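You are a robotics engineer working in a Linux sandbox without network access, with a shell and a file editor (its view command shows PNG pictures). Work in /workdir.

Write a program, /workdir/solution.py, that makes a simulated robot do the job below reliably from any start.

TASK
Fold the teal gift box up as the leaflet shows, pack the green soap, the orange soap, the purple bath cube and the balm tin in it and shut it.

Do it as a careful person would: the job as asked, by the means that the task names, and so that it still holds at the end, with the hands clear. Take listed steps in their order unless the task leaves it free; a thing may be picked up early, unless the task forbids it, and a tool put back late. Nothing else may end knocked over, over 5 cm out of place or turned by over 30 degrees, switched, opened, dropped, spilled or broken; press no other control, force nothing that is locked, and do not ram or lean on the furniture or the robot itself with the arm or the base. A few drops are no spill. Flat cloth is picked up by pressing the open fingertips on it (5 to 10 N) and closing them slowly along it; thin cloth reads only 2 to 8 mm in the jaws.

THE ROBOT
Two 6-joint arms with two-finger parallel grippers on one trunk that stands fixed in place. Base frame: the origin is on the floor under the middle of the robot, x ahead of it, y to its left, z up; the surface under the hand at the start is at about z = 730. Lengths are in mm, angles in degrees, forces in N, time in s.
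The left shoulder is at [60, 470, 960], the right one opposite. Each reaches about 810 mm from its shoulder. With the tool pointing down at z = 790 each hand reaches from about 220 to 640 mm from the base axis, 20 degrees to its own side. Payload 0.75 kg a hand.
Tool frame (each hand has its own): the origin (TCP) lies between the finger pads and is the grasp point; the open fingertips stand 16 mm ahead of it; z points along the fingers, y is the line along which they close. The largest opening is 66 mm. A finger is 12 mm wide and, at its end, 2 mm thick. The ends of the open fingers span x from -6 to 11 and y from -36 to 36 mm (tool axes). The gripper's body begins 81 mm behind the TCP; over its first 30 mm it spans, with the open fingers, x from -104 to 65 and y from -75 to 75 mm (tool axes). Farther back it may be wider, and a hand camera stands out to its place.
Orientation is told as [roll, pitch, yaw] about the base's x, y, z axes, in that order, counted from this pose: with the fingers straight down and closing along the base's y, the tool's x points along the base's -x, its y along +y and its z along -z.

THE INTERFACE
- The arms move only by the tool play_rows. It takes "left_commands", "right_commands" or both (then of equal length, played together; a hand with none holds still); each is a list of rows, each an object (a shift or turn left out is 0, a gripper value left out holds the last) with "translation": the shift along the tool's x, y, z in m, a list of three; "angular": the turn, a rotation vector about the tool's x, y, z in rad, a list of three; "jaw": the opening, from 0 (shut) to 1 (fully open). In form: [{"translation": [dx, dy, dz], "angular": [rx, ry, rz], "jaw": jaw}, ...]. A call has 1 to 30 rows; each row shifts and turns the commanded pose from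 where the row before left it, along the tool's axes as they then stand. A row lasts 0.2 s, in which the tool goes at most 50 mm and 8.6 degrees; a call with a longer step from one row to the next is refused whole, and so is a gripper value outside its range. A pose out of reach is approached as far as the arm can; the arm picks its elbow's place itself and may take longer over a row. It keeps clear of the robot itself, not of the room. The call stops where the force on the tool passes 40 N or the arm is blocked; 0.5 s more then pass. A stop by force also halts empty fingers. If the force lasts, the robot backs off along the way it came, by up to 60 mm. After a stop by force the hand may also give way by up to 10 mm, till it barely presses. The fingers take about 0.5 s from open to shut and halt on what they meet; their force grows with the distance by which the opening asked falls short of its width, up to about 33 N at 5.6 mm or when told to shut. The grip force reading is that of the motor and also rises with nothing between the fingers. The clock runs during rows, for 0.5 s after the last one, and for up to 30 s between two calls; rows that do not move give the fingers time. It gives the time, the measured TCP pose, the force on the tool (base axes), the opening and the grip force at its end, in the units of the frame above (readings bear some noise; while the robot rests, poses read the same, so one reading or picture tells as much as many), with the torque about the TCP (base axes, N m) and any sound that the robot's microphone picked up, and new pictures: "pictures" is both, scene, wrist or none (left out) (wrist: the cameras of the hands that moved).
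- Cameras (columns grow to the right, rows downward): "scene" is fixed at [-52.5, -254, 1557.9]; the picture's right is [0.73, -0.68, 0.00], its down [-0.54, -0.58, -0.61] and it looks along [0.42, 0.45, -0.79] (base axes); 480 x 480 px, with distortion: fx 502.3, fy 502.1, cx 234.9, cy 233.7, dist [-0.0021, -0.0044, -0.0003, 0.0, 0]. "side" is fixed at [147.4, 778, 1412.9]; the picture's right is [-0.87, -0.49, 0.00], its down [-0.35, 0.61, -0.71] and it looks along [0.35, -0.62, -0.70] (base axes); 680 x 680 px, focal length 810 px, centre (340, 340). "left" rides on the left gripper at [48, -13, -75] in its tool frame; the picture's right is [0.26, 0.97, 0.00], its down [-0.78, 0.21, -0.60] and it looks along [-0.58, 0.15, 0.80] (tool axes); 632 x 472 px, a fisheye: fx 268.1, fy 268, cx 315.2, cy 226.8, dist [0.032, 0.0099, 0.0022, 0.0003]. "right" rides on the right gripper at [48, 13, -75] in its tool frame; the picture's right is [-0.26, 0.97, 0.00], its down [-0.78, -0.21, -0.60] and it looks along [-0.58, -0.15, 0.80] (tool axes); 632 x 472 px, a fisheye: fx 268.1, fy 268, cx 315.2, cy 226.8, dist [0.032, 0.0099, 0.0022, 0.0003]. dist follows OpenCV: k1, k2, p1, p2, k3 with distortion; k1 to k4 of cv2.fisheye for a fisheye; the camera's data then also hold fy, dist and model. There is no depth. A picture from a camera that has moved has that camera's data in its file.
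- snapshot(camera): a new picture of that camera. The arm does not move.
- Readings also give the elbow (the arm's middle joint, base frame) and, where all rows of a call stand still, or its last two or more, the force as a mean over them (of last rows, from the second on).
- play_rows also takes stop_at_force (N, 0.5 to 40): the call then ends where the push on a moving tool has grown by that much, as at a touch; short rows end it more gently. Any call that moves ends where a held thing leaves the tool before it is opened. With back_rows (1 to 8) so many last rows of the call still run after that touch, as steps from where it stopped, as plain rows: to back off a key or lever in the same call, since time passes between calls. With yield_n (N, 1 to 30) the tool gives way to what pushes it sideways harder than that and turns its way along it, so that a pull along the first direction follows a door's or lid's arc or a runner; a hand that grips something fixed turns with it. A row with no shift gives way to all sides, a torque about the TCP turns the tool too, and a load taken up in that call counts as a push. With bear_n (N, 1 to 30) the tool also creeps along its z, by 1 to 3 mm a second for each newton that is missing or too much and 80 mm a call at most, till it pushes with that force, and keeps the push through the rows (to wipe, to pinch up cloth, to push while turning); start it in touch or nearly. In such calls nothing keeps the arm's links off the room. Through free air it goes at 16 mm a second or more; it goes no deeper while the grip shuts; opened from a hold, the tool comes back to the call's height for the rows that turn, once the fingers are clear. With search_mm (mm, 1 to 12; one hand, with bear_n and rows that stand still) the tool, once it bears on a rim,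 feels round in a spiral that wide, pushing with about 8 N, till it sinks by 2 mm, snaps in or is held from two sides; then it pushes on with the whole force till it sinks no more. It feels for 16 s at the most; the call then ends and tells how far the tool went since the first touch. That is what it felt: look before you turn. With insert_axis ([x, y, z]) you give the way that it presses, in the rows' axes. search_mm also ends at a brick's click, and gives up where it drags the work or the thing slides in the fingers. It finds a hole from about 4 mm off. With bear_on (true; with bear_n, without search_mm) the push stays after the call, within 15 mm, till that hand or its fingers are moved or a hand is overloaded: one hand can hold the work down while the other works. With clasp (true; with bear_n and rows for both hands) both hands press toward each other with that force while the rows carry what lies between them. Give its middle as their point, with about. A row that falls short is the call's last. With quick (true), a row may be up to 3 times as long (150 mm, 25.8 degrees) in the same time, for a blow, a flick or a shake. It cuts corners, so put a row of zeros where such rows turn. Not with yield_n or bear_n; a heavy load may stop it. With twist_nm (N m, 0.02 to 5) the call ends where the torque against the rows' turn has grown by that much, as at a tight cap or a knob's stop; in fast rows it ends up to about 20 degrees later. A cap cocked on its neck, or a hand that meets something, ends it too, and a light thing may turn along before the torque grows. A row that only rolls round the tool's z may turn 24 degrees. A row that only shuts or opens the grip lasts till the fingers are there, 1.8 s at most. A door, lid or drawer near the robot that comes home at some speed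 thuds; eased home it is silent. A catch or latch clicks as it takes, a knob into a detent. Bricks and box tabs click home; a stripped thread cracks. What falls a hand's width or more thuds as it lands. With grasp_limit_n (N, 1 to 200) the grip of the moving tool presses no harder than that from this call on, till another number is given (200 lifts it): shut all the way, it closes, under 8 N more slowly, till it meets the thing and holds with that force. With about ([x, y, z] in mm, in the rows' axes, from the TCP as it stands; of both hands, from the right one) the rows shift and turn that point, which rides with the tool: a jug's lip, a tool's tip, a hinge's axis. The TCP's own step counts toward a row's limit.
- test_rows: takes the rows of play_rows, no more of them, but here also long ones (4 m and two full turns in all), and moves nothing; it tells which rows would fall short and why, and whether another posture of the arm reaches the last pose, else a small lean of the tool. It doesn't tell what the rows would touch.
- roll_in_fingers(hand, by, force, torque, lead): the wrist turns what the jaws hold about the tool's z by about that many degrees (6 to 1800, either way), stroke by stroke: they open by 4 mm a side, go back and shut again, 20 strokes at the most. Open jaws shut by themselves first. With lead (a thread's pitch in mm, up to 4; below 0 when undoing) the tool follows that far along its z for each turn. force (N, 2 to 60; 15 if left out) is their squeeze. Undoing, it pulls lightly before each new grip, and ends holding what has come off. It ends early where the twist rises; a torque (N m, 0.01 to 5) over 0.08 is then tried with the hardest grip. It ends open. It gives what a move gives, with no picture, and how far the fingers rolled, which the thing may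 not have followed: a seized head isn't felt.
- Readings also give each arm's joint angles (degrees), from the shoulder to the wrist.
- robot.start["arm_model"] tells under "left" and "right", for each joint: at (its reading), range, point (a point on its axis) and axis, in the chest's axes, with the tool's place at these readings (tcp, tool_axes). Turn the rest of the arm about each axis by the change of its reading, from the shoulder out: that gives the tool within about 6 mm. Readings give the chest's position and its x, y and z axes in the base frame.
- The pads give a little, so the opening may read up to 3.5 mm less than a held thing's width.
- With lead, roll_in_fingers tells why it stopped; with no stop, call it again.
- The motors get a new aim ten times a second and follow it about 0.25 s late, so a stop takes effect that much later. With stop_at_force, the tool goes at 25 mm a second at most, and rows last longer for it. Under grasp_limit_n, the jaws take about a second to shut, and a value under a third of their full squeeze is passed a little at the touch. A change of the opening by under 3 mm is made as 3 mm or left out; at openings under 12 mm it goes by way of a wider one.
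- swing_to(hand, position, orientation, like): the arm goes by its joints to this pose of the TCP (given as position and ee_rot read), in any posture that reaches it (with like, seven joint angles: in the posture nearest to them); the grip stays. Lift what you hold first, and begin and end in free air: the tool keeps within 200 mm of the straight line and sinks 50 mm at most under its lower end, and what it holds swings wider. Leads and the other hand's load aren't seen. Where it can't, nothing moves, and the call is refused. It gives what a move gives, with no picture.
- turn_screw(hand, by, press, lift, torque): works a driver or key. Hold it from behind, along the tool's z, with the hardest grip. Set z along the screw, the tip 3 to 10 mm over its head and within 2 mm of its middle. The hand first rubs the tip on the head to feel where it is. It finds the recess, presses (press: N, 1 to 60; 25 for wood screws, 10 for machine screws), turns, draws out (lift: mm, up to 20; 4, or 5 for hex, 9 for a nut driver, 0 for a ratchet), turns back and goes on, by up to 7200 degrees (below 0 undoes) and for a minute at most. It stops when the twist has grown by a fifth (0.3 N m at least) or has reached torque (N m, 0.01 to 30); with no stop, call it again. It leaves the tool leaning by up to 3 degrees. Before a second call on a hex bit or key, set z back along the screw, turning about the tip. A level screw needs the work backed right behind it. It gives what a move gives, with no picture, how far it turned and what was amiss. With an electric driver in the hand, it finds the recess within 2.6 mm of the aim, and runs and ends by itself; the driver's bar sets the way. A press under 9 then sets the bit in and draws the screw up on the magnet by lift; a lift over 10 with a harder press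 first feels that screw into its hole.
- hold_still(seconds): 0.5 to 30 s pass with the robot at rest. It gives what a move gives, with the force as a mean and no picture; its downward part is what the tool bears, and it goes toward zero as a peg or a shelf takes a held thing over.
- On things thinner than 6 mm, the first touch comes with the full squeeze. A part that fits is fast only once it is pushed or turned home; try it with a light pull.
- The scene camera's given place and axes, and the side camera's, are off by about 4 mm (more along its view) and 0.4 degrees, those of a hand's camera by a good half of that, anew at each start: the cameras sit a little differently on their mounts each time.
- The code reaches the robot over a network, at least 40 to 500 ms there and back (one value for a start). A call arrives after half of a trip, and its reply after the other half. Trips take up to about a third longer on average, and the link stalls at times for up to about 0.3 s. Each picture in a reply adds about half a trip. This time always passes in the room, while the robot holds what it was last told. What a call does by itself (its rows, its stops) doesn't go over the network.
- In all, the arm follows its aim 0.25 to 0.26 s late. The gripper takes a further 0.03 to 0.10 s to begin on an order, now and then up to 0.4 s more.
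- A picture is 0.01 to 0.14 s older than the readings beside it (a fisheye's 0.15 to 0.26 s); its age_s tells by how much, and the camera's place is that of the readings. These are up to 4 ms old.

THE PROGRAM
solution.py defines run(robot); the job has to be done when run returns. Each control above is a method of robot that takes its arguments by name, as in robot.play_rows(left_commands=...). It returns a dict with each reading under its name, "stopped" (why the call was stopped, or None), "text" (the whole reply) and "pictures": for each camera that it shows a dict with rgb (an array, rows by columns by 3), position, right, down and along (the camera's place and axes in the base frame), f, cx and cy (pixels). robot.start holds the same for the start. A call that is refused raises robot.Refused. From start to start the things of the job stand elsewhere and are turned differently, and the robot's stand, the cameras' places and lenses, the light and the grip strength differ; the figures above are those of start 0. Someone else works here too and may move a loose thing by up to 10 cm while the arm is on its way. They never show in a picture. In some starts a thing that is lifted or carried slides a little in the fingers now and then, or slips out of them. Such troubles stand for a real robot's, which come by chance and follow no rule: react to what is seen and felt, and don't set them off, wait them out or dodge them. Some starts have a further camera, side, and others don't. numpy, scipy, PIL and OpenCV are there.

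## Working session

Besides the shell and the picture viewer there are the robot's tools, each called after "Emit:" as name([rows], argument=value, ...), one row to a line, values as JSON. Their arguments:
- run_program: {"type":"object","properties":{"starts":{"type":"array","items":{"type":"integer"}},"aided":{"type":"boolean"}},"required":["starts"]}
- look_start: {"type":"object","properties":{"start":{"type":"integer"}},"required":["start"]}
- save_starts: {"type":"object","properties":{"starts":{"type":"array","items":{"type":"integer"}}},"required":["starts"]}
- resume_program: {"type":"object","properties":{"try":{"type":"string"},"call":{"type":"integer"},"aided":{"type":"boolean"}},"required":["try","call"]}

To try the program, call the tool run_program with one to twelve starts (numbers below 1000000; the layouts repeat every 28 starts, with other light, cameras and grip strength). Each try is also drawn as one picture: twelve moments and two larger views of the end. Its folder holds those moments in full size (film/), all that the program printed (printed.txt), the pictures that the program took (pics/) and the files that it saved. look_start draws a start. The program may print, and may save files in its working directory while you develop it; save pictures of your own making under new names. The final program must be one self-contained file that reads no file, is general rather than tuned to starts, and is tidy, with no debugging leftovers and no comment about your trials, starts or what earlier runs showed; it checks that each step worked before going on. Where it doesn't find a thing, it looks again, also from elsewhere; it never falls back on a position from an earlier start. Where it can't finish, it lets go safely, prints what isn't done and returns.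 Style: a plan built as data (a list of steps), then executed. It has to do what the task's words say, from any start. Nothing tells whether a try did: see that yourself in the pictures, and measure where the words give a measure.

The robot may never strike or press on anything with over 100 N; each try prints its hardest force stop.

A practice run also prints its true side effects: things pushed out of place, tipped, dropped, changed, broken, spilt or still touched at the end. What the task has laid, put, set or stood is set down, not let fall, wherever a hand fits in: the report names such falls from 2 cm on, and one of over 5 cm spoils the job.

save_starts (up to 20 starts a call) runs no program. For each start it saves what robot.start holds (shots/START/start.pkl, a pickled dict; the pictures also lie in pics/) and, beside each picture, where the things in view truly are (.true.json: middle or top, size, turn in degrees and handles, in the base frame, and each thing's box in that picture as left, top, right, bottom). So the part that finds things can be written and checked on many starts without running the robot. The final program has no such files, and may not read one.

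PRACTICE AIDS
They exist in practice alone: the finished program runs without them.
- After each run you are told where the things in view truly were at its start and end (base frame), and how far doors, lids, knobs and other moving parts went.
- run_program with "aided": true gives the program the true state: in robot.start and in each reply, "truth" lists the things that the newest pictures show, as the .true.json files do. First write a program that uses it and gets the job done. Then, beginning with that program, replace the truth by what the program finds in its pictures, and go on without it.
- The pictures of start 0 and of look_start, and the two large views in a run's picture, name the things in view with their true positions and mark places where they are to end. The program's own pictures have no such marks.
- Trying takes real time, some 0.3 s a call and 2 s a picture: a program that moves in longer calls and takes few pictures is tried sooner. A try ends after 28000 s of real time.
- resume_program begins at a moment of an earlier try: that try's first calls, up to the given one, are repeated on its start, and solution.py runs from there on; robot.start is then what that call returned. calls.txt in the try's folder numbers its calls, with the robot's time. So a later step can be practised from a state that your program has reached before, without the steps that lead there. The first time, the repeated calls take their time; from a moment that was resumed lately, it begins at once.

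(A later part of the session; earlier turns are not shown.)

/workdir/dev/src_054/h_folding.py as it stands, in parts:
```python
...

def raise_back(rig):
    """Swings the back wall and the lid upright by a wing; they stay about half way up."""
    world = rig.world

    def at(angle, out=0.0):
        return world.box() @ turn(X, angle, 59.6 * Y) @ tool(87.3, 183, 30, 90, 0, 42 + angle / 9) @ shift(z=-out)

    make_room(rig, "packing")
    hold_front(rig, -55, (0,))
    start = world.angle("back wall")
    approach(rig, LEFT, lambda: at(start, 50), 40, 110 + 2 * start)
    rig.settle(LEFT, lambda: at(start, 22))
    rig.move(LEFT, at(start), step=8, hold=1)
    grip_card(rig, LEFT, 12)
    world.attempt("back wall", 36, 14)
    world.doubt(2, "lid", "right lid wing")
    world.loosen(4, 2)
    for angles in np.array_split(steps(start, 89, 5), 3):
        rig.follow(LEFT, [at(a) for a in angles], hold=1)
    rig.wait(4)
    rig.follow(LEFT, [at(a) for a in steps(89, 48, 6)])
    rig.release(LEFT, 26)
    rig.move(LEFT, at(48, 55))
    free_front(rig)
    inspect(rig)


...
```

```bash
cd /workdir; for s in 13 16 17 18 20 21; do echo "=== $s"; n=$(grep -n "## shut the lid" runs/054_start$s/trace.txt | head -1 | cut -d: -f1); tail -n +$n runs/054_start$s/trace.txt | awk '/hold_front/{f=1} f' | awk '/FAILED|## /{print; exit} {print}' | grep -v "hold_front>approach\|settle" | sed -E 's/ t[0-9]+//; s/shut_lid>//; s/tuck_flap>//; s/ +film [a-z_>]+:[0-9]+/   /; s/ (rbe|lbe|wt|iw|rfe|lfe)=[0-9]+//g; s/\.0//g' | cut -c1-130 | tail -n +6 ; done 2>&1 | head -190
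```

```text
=== 13
760    bw=36 flap=53 ([337, 176, 731], -6, 0)
761 R hold_front:1687 3 [-76 -53  45][-45 -14 166] e[ 0  2 -1] F[5 8 9] w14.8
762    bw=36 flap=53 ([343, 165, 731], -14, 0)
763 L travel:900 16 [ 61 241  69][-50   0   0] e[-2  1  0] F[-3 -1  5] w0
764 L tuck_flap:1749 5 [ 63 198  79][-50   0   0] e[ 0  0 -2] F[10  3 -7] w0
765    bw=36 flap=53 ([343, 164, 732], -14, 1)
766 L tuck_flap:1754 9 [ 64 106 145][-50   0   1] e[1 2 5] F[-3  7  2] w0
767    bw=55 lid=10 flap=53 ([344, 159, 731], -17, 0)
768 L tuck_flap:1754 8 [ 61  35 133][-48   0   0] e[-2 -1 -2] F[-9  3  3] w0
769    bw=80 lid=8 flap=53 ([345, 157, 732], -18, 1)
770 L tuck_flap:1754 8 [ 63   2 102][-44   0   0] e[ 0  1 -2] F[-8  6  4] w0
771    lid=19 flap=53 ([345, 157, 733], -19, 2)
772 L tuck_flap:1757 5 [ 63 -17 120][-44   0   0] e[ 0  1 -4] F[-1  1  0] w57.7 !! stopped in row 5 (right hand): the held thing l
773    bw=78 lid=9 ([349, 154, 769], -24, 40)
774 R recover:800 3 [-79 -61  30][-43 -14 166] e[ -3  -6 -16] F[ 1  5 -6] w13.2
775 L tuck_flap:1757 2 [ 64 -19 127][-44   0   0] e[1 0 4] F[ 1  0 -8] w57.5
776    bw=74 lid=9 ([349, 154, 769], -25, 40)
777 L tuck_flap:1760 16 [ 65 -16 107][ 6 -1  0] e[ 2 -1  5] F[-9 10  0] w34
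778    bw=84 lid=8 ([340, 148, 768], -31, 39)
779 L tuck_flap:1761 6 [ 67 -23  90][19 -1  0] e[4 1 6] F[-10  12   2] w34
780    lid=20 ([340, 134, 756], -42, 25)
781 L tuck_flap:1762 5 [ 75 -24  81][31 -2  1] e[12  4 16] F[-7 16 12] w32.3
782    lid=35 ([339, 126, 747], -45, 16)
783 L tuck_flap:1765 7 [ 66 -19 102][ 8 -1  0] e[ 3 -4  1] F[-2  1 -1] w34.2 !! stopped in row 7 (right hand): the held thing left
784    bw=75 lid=16 ([339, 129, 759], -47, 28)
785 R recover:800 3 [-78 -60  34][-43 -14 166] e[ -2  -5 -12] F[ 2  1 -2] w13.2
786 L tuck_flap:1765 2 [ 66 -17 105][ 6 -1  0] e[ 3 -2  4] F[ 10 -10  -3] w34.2
787    bw=75 lid=14 ([338, 143, 766], -39, 36)
788 L tuck_flap:1760 3 [ 65 -13 107][ 8 -1  0] e[2 0 6] F[-9 11  0] w29.3
789    bw=75 lid=17 ([339, 145, 764], -39, 34)
790 L tuck_flap:1761 6 [ 67 -21  93][21 -1  0] e[ 4  0 10] F[-9 14  4] w28.7
791    lid=21 ([339, 141, 758], -42, 27)
792 L tuck_flap:1762 5 [ 73 -22  82][33 -1  0] e[10  3 16] F[ 0  8 11] w27.4
793    lid=36 ([337, 132, 748], -46, 16)
794 L tuck_flap:1765 7 [ 64 -17 104][11 -1  0] e[ 1 -4  3] F[-6  8 -2] w29.3 !! stopped in row 7 (right hand): the held thing left
795    bw=78 lid=21 ([335, 139, 757], -43, 26)
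796 R recover:800 3 [-81 -60  34][-42 -14 166] e[ -5  -5 -12] F[-3 -3 -1] w12.5
797 L tuck_flap:1765 2 [ 67 -15 106][ 8 -1  0] e[ 4 -3  5] F[ 10 -12  -2] w29.3
798    bw=74 lid=21 ([336, 137, 757], -43, 26)
798 FAILED Failed("the lid's flap doesn't go in") ['shut_lid:1787', 'tuck_flap:1767']
=== 16
796    bw=33 flap=54 llw=94 ([346, 180, 731], -2, 0)
797 R hold_front:1687 3 [-75 -56  43][-44 -14 166] e[ 1 -1 -3] F[-1 -1 10] w17.4
798    bw=33 flap=54 llw=94 ([351, 173, 732], -7, 0)
799 L travel:900 16 [ 64 245  64][-50   0   0] e[1 2 0] F[-3 -1  5] w0
800 L tuck_flap:1749 5 [ 63 201  76][-50   0   0] e[0 1 0] F[ 9  3 -6] w0
801    bw=33 flap=54 llw=94 ([353, 169, 731], -10, 0)
802 L tuck_flap:1754 9 [ 65 117 143][-50   0   1] e[2 2 5] F[1 5 1] w0
803    bw=56 lid=7 flap=54 llw=94 ([354, 165, 731], -12, 0)
804 L tuck_flap:1754 9 [ 63  37 133][-48   0   0] e[ 0  1 -1] F[-8  4  2] w0
805    bw=75 lid=21 flap=54 llw=94 ([355, 162, 731], -14, 0)
806 L tuck_flap:1754 8 [ 62   2 102][-44   0   0] e[-1  1 -2] F[-9  5  5] w0
807    lid=29 flap=54 llw=94 ([355, 162, 731], -14, 0)
808 L tuck_flap:1757 5 [ 63 -18 121][-44   0   0] e[ 0  1 -3] F[-2  2 -5] w57.7
809    lid=34 flap=54 llw=94 ([356, 160, 733], -16, 2)
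810 L tuck_flap:1760 16 [ 63 -15 102][6 0 0] e[0 0 1] F[-10  10   2] w34.8
811    lid=52 flap=44 llw=94 ([356, 160, 733], -16, 2)
812 L tuck_flap:1761 6 [ 63 -25  85][19  0  0] e[ 0 -1  2] F[-7  9  2] w34.5
813    lid=73 flap=-17 llw=93 ([357, 155, 731], -18, 0)
814 L tuck_flap:1762 5 [ 61 -31  69][31  0  0] e[-2 -3  3] F[-9 11  6] w34.5
815    flap=-64 llw=93 ([357, 155, 731], -18, 0)
816 R free_front>release:805 2 [-77 -57  40][-43 -14 166] e[-1 -2 -6] F[-5 -9  4] w24.1
817 R free_front>withdraw:908 8 [-76 -92 116][-44 -15 166] e[ 0 -1 -3] F[-1  1 -6] w24.4
818 L tuck_flap:1769 10 [ 63 -36  81][-19   0   0] e[ 0 -1  0] F[ 9 -8 -3] w46.7
819    bw=86 lid=69 flap=-22 llw=93 ([360, 150, 731], -21, 0)
820 R park:894 30 [ -30 -476  202][0 0 0] e[-1 -1  2] F[8 6 0] w66.1
821 L tuck_flap:1771 7 [ 60 -38  56][-4  0  0] e[-3  1  0] F[-11  10  10] w47
822    lid=92 flap=-22 ([361, 149, 731], -21, 0)
823 L withdraw:908 9 [ 62 -41 212][-4  0  0] e[-1 -2 -2] F[-1  1 -6] w46.7
825    bw=82 lid=54 flap=-22 llw=93 ([361, 149, 731], -21, 0)
826 L hover>travel:900 5 [ 48 -50 214][0 0 0] e[0 0 0] F[-9 12 -4] w65.8
828 L inspect>travel:900 7 [-30 -61 161][0 0 0] e[ 2 -1  2] F[  8 -10   0] w65.8
829    look l inspect:1089 0.22 LOST/89 bw=88/82 lid=85/54~7 flap=88/-22~3 rlw=90 llw=95/93 @338 185 0 moved[0. 0. 0.] err[-22.5  
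830 L inspect>travel:900 18 [-81 -28 190][  0   0 -90] e[-1  0  1] F[ 5 -9 -1] w65.8
831    look l inspect:1089 0.76 /89 bw=84 lid=54 flap=90/-22 rlw=90 llw=95/93 @355 155 -20 moved[ 16.8 -29.9 -19.8] err[-5.7  6.4 
832 L inspect>travel:900 9 [-64 134 199][  0   0 -71] e[-1 -1  0] F[10 -4  1] w65.8
833    look l inspect:1089 0.69 /89/89 bw=83 lid=54 flap=89/-22~30 rlw=90 llw=95/93 @355 155 -20 moved[-0.7 -0.4 -0.3] err[-6.4  6
834 L inspect>travel:900 9 [ 17 -26 197][  0   0 -70] e[ 0 -1 -2] F[-11   8  -3] w65.8
835    look l inspect:1089 0.82 /89 bw=83 lid=54 flap=67/-22 rlw=90 llw=95/93 @355 155 -20 moved[-0.  -0.4 -0.1] err[-6.4  5.6  0.
835 ## shut the lid |/89 bw=83 lid=54 flap=67/-22 rlw=90 llw=95/93 @355 155 -20
=== 17
644    bw=38 flap=50 llw=92 ([339, 181, 731], -1, 0)
645 R hold_front:1687 3 [-76 -55  43][-44 -14 166] e[ 0  0 -3] F[-1  0 10] w17.6
646    bw=38 flap=50 llw=92 ([345, 173, 731], -8, 0)
647 L travel:900 16 [ 63 239  73][-50   0   0] e[ 0  2 -1] F[0 0 4] w0
648 L tuck_flap:1749 5 [ 62 194  85][-50   0   0] e[-1  0 -1] F[ 8  3 -7] w0
649    bw=38 flap=50 llw=92 ([345, 172, 731], -8, 0)
650 L tuck_flap:1754 9 [ 68 103 148][-51   0   1] e[5 1 8] F[-2  5  3] w0
651    bw=54 lid=16 flap=50 llw=92 ([347, 166, 731], -12, 0)
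652 L tuck_flap:1754 8 [ 63  36 133][-48   0   0] e[ 0  0 -1] F[-8  4  3] w0
653    bw=77 lid=20 flap=50 llw=92 ([347, 165, 731], -13, 0)
654 L tuck_flap:1754 8 [ 63   1 105][-44   1   0] e[ 0 -1  1] F[-8  4  4] w0
655    lid=30 flap=50 llw=92 ([348, 165, 731], -13, 0)
656 L tuck_flap:1757 5 [ 64 -17 121][-44   0   0] e[ 1  1 -2] F[ 0  0 -7] w58.2
657    lid=36 flap=50 llw=92 ([349, 162, 732], -15, 1)
658 L tuck_flap:1760 16 [ 63 -16 102][6 0 0] e[ 0 -1  1] F[-8  8  2] w34.6
659    lid=52 flap=46 llw=92 ([349, 162, 732], -15, 1)
660 L tuck_flap:1761 6 [ 66 -20  98][19  0 -1] e[ 3  4 15] F[-16  21  20] w31.7
661    lid=64 flap=31 llw=92 ([350, 160, 731], -17, 0)
662 L tuck_flap:1762 5 [ 68 -21 100][25  0 -1] e[ 5  8 35] F[ 6 -8  7] w33.6 !! stopped in row 4 (left hand): the force on the too
663    lid=64 flap=31 llw=92 ([353, 158, 731], -17, 0)
664 R recover:800 3 [-75 -56  43][-44 -14 166] e[ 1 -1 -4] F[ 6 13 -1] w16
664 FAILED Failed('the left arm was stopped') ['shut_lid:1787', 'tuck_flap:1762', 'follow:847']
=== 18
670    bw=37 flap=44 ([343, 175, 731], -7, 0)
671 R hold_front:1687 3 [-75 -54  44][-44 -14 166] e[ 1  1 -2] F[ 0  0 12] w16
672    bw=37 flap=44 ([344, 174, 731], -8, 0)
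673 L travel:900 16 [ 61 238  73][-50   0   0] e[-2  0 -2] F[-1  1  5] w0
674 L tuck_flap:1749 5 [ 62 194  85][-50   0   0] e[-1  0 -1] F[10  3 -7] w0
675    bw=37 flap=44 ([344, 174, 731], -8, 0)
676 L tuck_flap:1754 8 [ 66 116 144][-50  -1   0] e[3 2 6] F[-3  6  3] w0
677    bw=56 lid=8 flap=45 ([345, 170, 731], -11, 0)
678 L tuck_flap:1754 8 [ 62  39 134][-48   0   0] e[-1  0 -2] F[-8  3  2] w0
679    bw=76 lid=19 flap=45 ([346, 168, 731], -12, 0)
680 L tuck_flap:1754 8 [ 63   2 103][-44   0   0] e[ 0  1 -1] F[-10   5   4] w0
681    lid=32 flap=45 ([346, 168, 731], -12, 0)
682 L tuck_flap:1757 5 [ 63 -18 121][-44   0   0] e[ 0  1 -2] F[ 0  2 -7] w57.5
683    lid=37 flap=45 ([347, 165, 731], -14, 0)
684 L tuck_flap:1760 16 [ 63 -15 102][6 0 0] e[0 0 0] F[-9 10  1] w34.7
685    lid=54 flap=44 ([348, 165, 731], -14, 0)
686 L tuck_flap:1761 6 [ 65 -18  98][20  0 -1] e[ 2  6 14] F[-18  24  20] w30.9
687    lid=65 flap=25 ([348, 165, 731], -14, 0)
688 L tuck_flap:1762 5 [ 66 -17  99][23  0 -1] e[ 3 11 34] F[ 7 -8  8] w33.3 !! stopped in row 3 (left hand): the force on the too
689    lid=65 flap=26 ([349, 165, 731], -14, 0)
690 R recover:800 3 [-75 -57  44][-44 -14 166] e[ 1 -2 -2] F[ 8 13  0] w15
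690 FAILED Failed('the left arm was stopped') ['shut_lid:1787', 'tuck_flap:1762', 'follow:847']
=== 20
710    bw=37 flap=50 ([346, 171, 731], -11, 0)
711 R hold_front:1687 3 [-76 -55  45][-44 -14 166] e[ 0  0 -1] F[ 3  6 10] w15.1
712    bw=37 flap=50 ([346, 171, 734], -11, 2)
713 L travel:900 16 [ 63 237  73][-50   0   0] e[ 0 -1  0] F[-2 -1  4] w0
714 L tuck_flap:1749 5 [ 63 196  83][-50   0   0] e[ 0  0 -1] F[ 9  3 -7] w0
715    flap=50 ([346, 171, 734], -11, 3)
716 L tuck_flap:1754 9 [ 67 108 145][-50   0   0] e[4 4 5] F[-1  5  1] w0
717    lid=5 flap=50 ([347, 163, 731], -15, 0)
718 L tuck_flap:1754 8 [ 64  37 133][-48   0   0] e[ 1  0 -2] F[-8  4  4] w0
719    bw=83 lid=4 flap=50 ([348, 160, 731], -17, 0)
720 L tuck_flap:1754 8 [ 64   4 104][-44   0   1] e[1 3 0] F[-8  5  3] w0
721    lid=20 flap=50 ([348, 160, 731], -17, 0)
722 L tuck_flap:1757 5 [ 64 -17 121][-44   0   0] e[ 1  2 -2] F[ 0  1 -5] w57.7
723    lid=30 flap=50 ([350, 159, 735], -18, 4)
724 L tuck_flap:1760 16 [ 64 -15 102][6 0 0] e[1 1 0] F[-5  6  2] w34.5
725    lid=48 flap=50 ([349, 159, 735], -18, 4)
726 L tuck_flap:1761 6 [ 66 -23  85][19  0  0] e[3 1 1] F[-9 12  3] w34.2
727    lid=68 ([350, 153, 731], -20, 0)
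728 L tuck_flap:1762 5 [ 65 -28  70][31  0  0] e[2 0 5] F[-7  9  7] w33.9
729     ([350, 153, 731], -20, 0)
730 R free_front>release:805 2 [-78 -58  39][-44 -14 166] e[-2 -3 -7] F[-2 -2  2] w23.5
731 R free_front>withdraw:908 8 [-75 -93 116][-44 -14 166] e[ 1 -1 -4] F[ 0  1 -6] w23.8
732 L tuck_flap:1769 10 [ 63 -35  81][-19   0   0] e[ 0  0 -1] F[10 -8 -5] w46.4
733    lid=71 flap=-14 ([350, 148, 731], -23, 0)
734 R park:894 30 [ -33 -473  200][0 0 0] e[0 1 1] F[ 7  6 -3] w66.1
735 L tuck_flap:1771 7 [ 63 -38  57][-4  0  0] e[0 1 0] F[-11  10   9] w46.7
736    flap=-13 ([350, 148, 731], -23, 0)
737 L withdraw:908 9 [ 62 -40 213][-4  0  0] e[-1 -1 -2] F[ 0  0 -6] w46.4
739    bw=82 lid=53 flap=-13 ([351, 147, 731], -23, 0)
740 L hover>travel:900 5 [ 48 -50 214][0 0 0] e[ 0  0 -1] F[-9  9 -2] w66.1
742 L inspect>travel:900 7 [-32 -60 157][0 0 0] e[ 0  0 -2] F[  8 -10  -2] w66.1
743    look l inspect:1089 0.11 LOST/89 bw=88/82 lid=85/53~7 flap=88/-13~3 rlw=90 llw=86 @343 184 0 moved[0. 0. 0.] err[-7.9 37.5 
744 L inspect>travel:900 9 [-31 100 190][0 0 0] e[1 0 1] F[ 5 -4 -3] w66.1
745    look l inspect:1089 0.22 LOST/89/89 bw=88/82 lid=85/53~11 flap=88/-13~9 rlw=90 llw=86 @343 184 0 moved[0. 0. 0.] err[-7.9 3
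746 L inspect>travel:900 17 [-79  53 220][  0   0 -90] e[1 1 1] F[ 4 -3 -3] w66.1
747    look l inspect:1089 0.61 /89 bw=87/82 lid=77/53 flap=88/-13~32 rlw=90 llw=86 @370 145 -23 moved[ 27.3 -39.3 -23.4] err[19.5
748 L inspect>travel:900 9 [ -63 -104  221][  0   0 -67] e[-2  0  1] F[-5  4 -1] w66.1
749    look l inspect:1089 0.81 /89 bw=83 lid=52 flap=93/-13 rlw=90 llw=87 @356 146 -23 moved[-14.5   0.4   0.5] err[ 5.  -1.4  0.
749 ## shut the lid |/89 bw=83 lid=52 flap=93/-13 rlw=90 llw=87 @356 146 -23
=== 21
759    bw=37 flap=43 ([343, 177, 731], -1, 0)
760 R hold_front:1687 3 [-74 -53  48][-45 -14 166] e[2 2 2] F[ 1 -3 13] w14.8
761    bw=37 flap=43 ([343, 177, 731], -1, 0)
762 L travel:900 16 [ 60 237  72][-50   1   0] e[-3  0 -2] F[-4 -1  4] w0
763 L tuck_flap:1749 5 [ 63 195  86][-50   0   0] e[0 1 0] F[10  3 -6] w0
764    flap=43 llw=94 ([343, 177, 731], -2, 0)
765 L tuck_flap:1754 9 [ 63 104 138][-50   0   0] e[ 0  2 -2] F[-2  2 -6] w0
766    bw=71 lid=3 flap=43 ([343, 177, 731], -2, 0)
767 L tuck_flap:1754 8 [ 63  38 134][-48   1   0] e[ 0  2 -1] F[-9  5  3] w0
768    lid=14 flap=43 llw=94 ([343, 177, 731], -2, 0)
769 L tuck_flap:1754 8 [ 63   1 102][-44   0   0] e[ 0  0 -2] F[-8  6  4] w0
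770    lid=49 flap=43 llw=94 ([343, 176, 731], -2, 0)
771 L tuck_flap:1757 5 [ 64 -17 120][-44   0   0] e[ 1  2 -3] F[-1  2 -7] w57.7
772    lid=44 flap=44 llw=94 ([346, 172, 731], -5, 0)
773 L tuck_flap:1760 16 [ 62 -20 103][5 0 0] e[-1 -5  2] F[-9  7  2] w35.1
774    lid=63 flap=108 llw=94 ([342, 177, 731], -1, 0)
775 L tuck_flap:1761 6 [ 62 -28  84][19  0  0] e[-1 -4  1] F[-9 10  2] w34.8
776    lid=75 flap=108 llw=93 ([341, 179, 731], 0, 0)
777 L tuck_flap:1762 5 [ 61 -32  65][31  0  0] e[-2 -3  0] F[-11  14   2] w34.8
778    lid=85 flap=105 llw=92 ([340, 180, 731], 1, 0)
779 R free_front>release:805 2 [-76 -54  44][-44 -14 166] e[ 0  1 -1] F[-3 -4  3] w24.9
780 R free_front>withdraw:908 8 [-76 -91 120][-44 -14 166] e[0 0 1] F[ 0  1 -5] w24.1
```

```bash
cd /workdir; for s in 13 16 17 18 19 20 21; do echo "=== $s"; n=$(grep -n "## raise the back" runs/054_start$s/trace.txt | head -1 | cut -d: -f1); tail -n +$n runs/054_start$s/trace.txt | awk '/hold_front/{f=1} f' | awk '/FAILED|## /{print; exit} {print}' | grep -E "film|L raise_back:|R raise_back>hold_front:|##|FAILED" | sed -E 's/ t[0-9]+//; s/raise_back>//; s/ +film [a-z_>]+:[0-9]+/   /; s/ (rbe|lbe|wt|iw|rfe|lfe|flap)=[0-9/~]+//g; s/\.0//g; s/raise_back//' | cut -c1-110 | awk '/^[0-9]+ [LR] /{printf "%s",$0; next} {$1=""; print " |" $0}' | tail -n +4 ; done 2>&1 | head -150
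```

```text
=== 13
610 R hold_front:1687 3 [-55 -56  44][45  0  0] e[ 0  0 -2] F[ 0 -2 11] w15.3 | ([333, 122, 733], 0, 2)
615 L :1708 4 [ 87 183  30][ 0 42 90] e[ 0  0 -1] F[-9  1  5] w39.9 | rlw=94 ([333, 122, 733], 0, 2)
618 L :1714 7 [ 89 157  87][ 0 15 90] e[ 1  5 -2] F[ 0  4 -8] w0.8 | ([333, 122, 735], -1, 4)
620 L :1714 7 [ 90 100 123][  0 -11  90] e[3 3 1] F[-8  9  1] w1.1 | lid=3 ([333, 122, 734], -1, 3)
622 L :1714 7 [ 90  34 127][  0 -37  90] e[3 2 3] F[-12  19   2] w1.3 | ([333, 121, 734], -1, 3)
625 L :1716 7 [ 87 116 112][ 0 -1 90] e[ 0 -4  0] F[10 -9 -2] w1.3 | lid=9 ([332, 122, 733], 0, 2)
628 L :1718 2 [ 87 118 165][ 1 -1 90] e[ 0 -1 -2] F[-1  0 -6] w26.3 | ([332, 122, 733], 0, 2)
 | ## pack the balm tin | bw=36 rlw=91/90 llw=92 @341 117 0
=== 16
604 R hold_front:1687 3 [-53 -53  46][46  0  0] e[2 2 0] F[ 1  1 10] w14.2 | ([347, 124, 732], -1, 1)
609 L :1708 4 [ 87 183  30][ 0 42 90] e[-1  0 -1] F[-6  2  5] w39.7 | rlw=93 ([347, 124, 732], -1, 1)
612 L :1714 7 [ 88 156  87][ 0 15 90] e[ 1  3 -1] F[-2  4 -6] w1.2 | lid=3 ([347, 123, 734], -1, 3)
614 L :1714 7 [ 89 101 122][  0 -11  90] e[2 4 1] F[-8 11  1] w1.2 | lid=4 ([348, 122, 733], -2, 2)
616 L :1714 7 [ 89  34 126][  0 -38  90] e[2 2 2] F[-12  17   3] w1.2 | lid=4 ([348, 121, 731], -3, 0)
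619 L :1716 7 [ 88 116 114][ 0 -1 90] e[ 0 -4  2] F[10 -8 -3] w1.2 | lid=10 ([347, 123, 732], -1, 1)
622 L :1718 2 [ 87 119 167][ 0 -1 90] e[ 0 -1  1] F[-1  1 -6] w26.1 | ([347, 123, 732], -1, 1)
 | ## pack the balm tin | bw=34 rlw=91 llw=95 @344 123 0
=== 17
494 R hold_front:1687 3 [-55 -54  45][46  0  0] e[ 0  1 -1] F[ 0  0 11] w14.7 | ([342, 120, 734], 0, 3)
499 L :1708 4 [ 87 182  30][ 0 42 90] e[ 0 -1 -1] F[-6  2  5] w39.7 | rlw=93 ([342, 121, 735], -1, 4)
502 L :1714 7 [ 89 157  87][ 0 15 90] e[ 2  5 -1] F[ 1  5 -7] w1 | lid=-2 ([343, 120, 737], -1, 6)
504 L :1714 7 [ 91 101 124][ -1 -11  90] e[3 4 2] F[-8 11  2] w1.3 | lid=3 ([343, 120, 736], -2, 5)
506 L :1714 7 [ 91  35 127][ -1 -37  91] e[3 3 4] F[-12  18   3] w1.3 | lid=-4 ([344, 119, 734], -2, 3)
509 L :1716 7 [ 86 118 111][ 0 -1 90] e[-1 -2 -1] F[10 -9 -3] w1.3 | lid=5 ([342, 120, 733], 0, 2)
512 L :1718 2 [ 87 120 164][ 0  0 90] e[ 0  1 -3] F[ 1  0 -6] w26.2 | ([342, 120, 733], 0, 2)
 | ## pack the balm tin | bw=39 rlw=91 llw=92 @344 118 -0
=== 18
522 R hold_front:1687 3 [-55 -55  43][46  0  0] e[ 0  0 -3] F[ 1  0 12] w15.6 | ([339, 122, 735], 0, 3)
527 L :1708 4 [ 87 183  30][ 0 42 90] e[-1  0  0] F[-8  2  5] w40.1 | rlw=94 ([339, 122, 735], 0, 4)
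530 L :1714 7 [ 89 157  86][ 0 15 90] e[ 1  5 -1] F[-1  5 -6] w1.4 | lid=5 ([339, 122, 736], 0, 5)
532 L :1714 7 [ 90 102 124][  0 -11  90] e[3 5 2] F[-7 11  3] w1.4 | lid=6 ([339, 121, 735], -1, 4)
534 L :1714 7 [ 89  34 128][ -1 -37  91] e[2 2 4] F[-12  18   2] w1.4 | ([339, 121, 734], -1, 3)
537 L :1716 7 [ 86 117 112][ 0 -1 90] e[-1 -3  0] F[10 -8 -3] w1.4 | lid=8 ([338, 121, 733], 1, 2)
540 L :1718 2 [ 86 119 166][ 0  0 90] e[-1 -1 -1] F[ 0  0 -6] w26.2 | ([338, 121, 733], 1, 2)
 | ## pack the balm tin | bw=37 rlw=90 llw=91 @342 117 1
=== 19
627 R hold_front:1686 2 [-55 -55  47][46  0  0] e[0 1 1] F[4 9 1] w13.3 | ([343, 137, 742], 0, 11)
629 R hold_front:1687 3 [-56 -58  44][45  0  0] e[-1 -3 -2] F[2 4 2] w12.9 | ([344, 163, 731], 0, 0)
634 L :1708 4 [ 86 183  30][ 0 42 90] e[-1  0  0] F[-7  1  5] w40 | rlw=93 ([344, 163, 731], 0, 0)
637 L :1714 7 [ 87 152  88][ 0 16 90] e[0 1 1] F[-2  0 -7] w0.7 | bw=5 lid=7 ([346, 152, 745], 1, 14)
639 L :1714 7 [ 89 101 122][  0 -11  90] e[2 4 1] F[-7 10  1] w0.7 | lid=6 ([345, 140, 749], -2, 15)
641 L :1714 7 [ 89  34 125][ -1 -37  90] e[2 2 1] F[-13  18   0] w0.7 | lid=3 rlw=78 ([337, 132, 748], -12, 12)
644 L :1716 7 [ 88 120 114][ 0 -1 90] e[1 0 2] F[10 -8 -3] w0.7 | rlw=82 ([342, 151, 747], -5, 9)
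647 L :1718 2 [ 87 120 167][ 0  0 90] e[0 0 0] F[ 0  1 -6] w25.9 | rlw=82 ([340, 156, 757], -4, 26)
 | FAILED Failed("the box isn't found") [':1720', 'inspect:1099']
=== 20
564 R hold_front:1687 3 [-56 -55  44][46  0  0] e[-1  0 -2] F[-1 -4 12] w14.5 | ([337, 121, 735], -1, 3)
569 L :1708 4 [ 87 183  31][ 0 42 90] e[0 1 1] F[-7  1  6] w40 | ([337, 121, 734], -1, 3)
572 L :1714 7 [ 89 156  88][ 0 15 90] e[2 4 1] F[ 0  3 -7] w1.2 | lid=6 ([336, 122, 736], 0, 5)
574 L :1714 7 [ 91 100 123][  0 -11  90] e[4 4 1] F[-7 10  0] w1.2 | lid=5 ([337, 121, 735], -1, 4)
576 L :1714 7 [ 91  35 125][  0 -37  91] e[3 3 2] F[-12  18   1] w1.2 | ([337, 121, 735], -1, 4)
579 L :1716 7 [ 88 117 111][ 0 -1 90] e[ 0 -3  0] F[ 8 -8 -3] w1.4 | lid=6 ([335, 121, 733], 0, 2)
582 L :1718 2 [ 88 117 166][ 0 -1 90] e[ 1 -2 -1] F[ 1  0 -6] w26.4 | ([336, 121, 733], 0, 2)
 | ## pack the balm tin | bw=38 lid=-2/-0 rlw=91 llw=87 @341 118 0
=== 21
594 R hold_front:1687 3 [-55 -55  43][46  0  0] e[ 0  1 -3] F[ 2  2 10] w14.2 | ([343, 121, 737], -1, 6)
599 L :1708 4 [ 86 183  29][ 0 42 90] e[-1  0 -1] F[-10   2   5] w40 | rlw=92 ([343, 121, 738], -1, 7)
602 L :1714 7 [ 90 159  87][ 0 15 90] e[3 7 0] F[ 0  4 -5] w1.2 | ([343, 119, 740], -1, 9)
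604 L :1714 7 [ 92 101 123][ -1 -11  90] e[4 4 1] F[-7 11  1] w1.4 | ([344, 117, 737], -2, 6)
606 L :1714 7 [ 89  36 127][  0 -37  91] e[2 4 3] F[-16  21   2] w1.2 | ([344, 117, 737], -2, 6)
609 L :1716 7 [ 87 116 113][ 0 -1 90] e[-1 -4  1] F[10 -9 -3] w1.2 | lid=6 ([342, 118, 736], 0, 4)
612 L :1718 2 [ 86 120 166][ 0 -1 90] e[-2  1 -1] F[-2  1 -6] w26.4 | ([342, 118, 736], 0, 5)
 | ## pack the balm tin | bw=38 rlw=90 llw=96/94 @344 116 2
```

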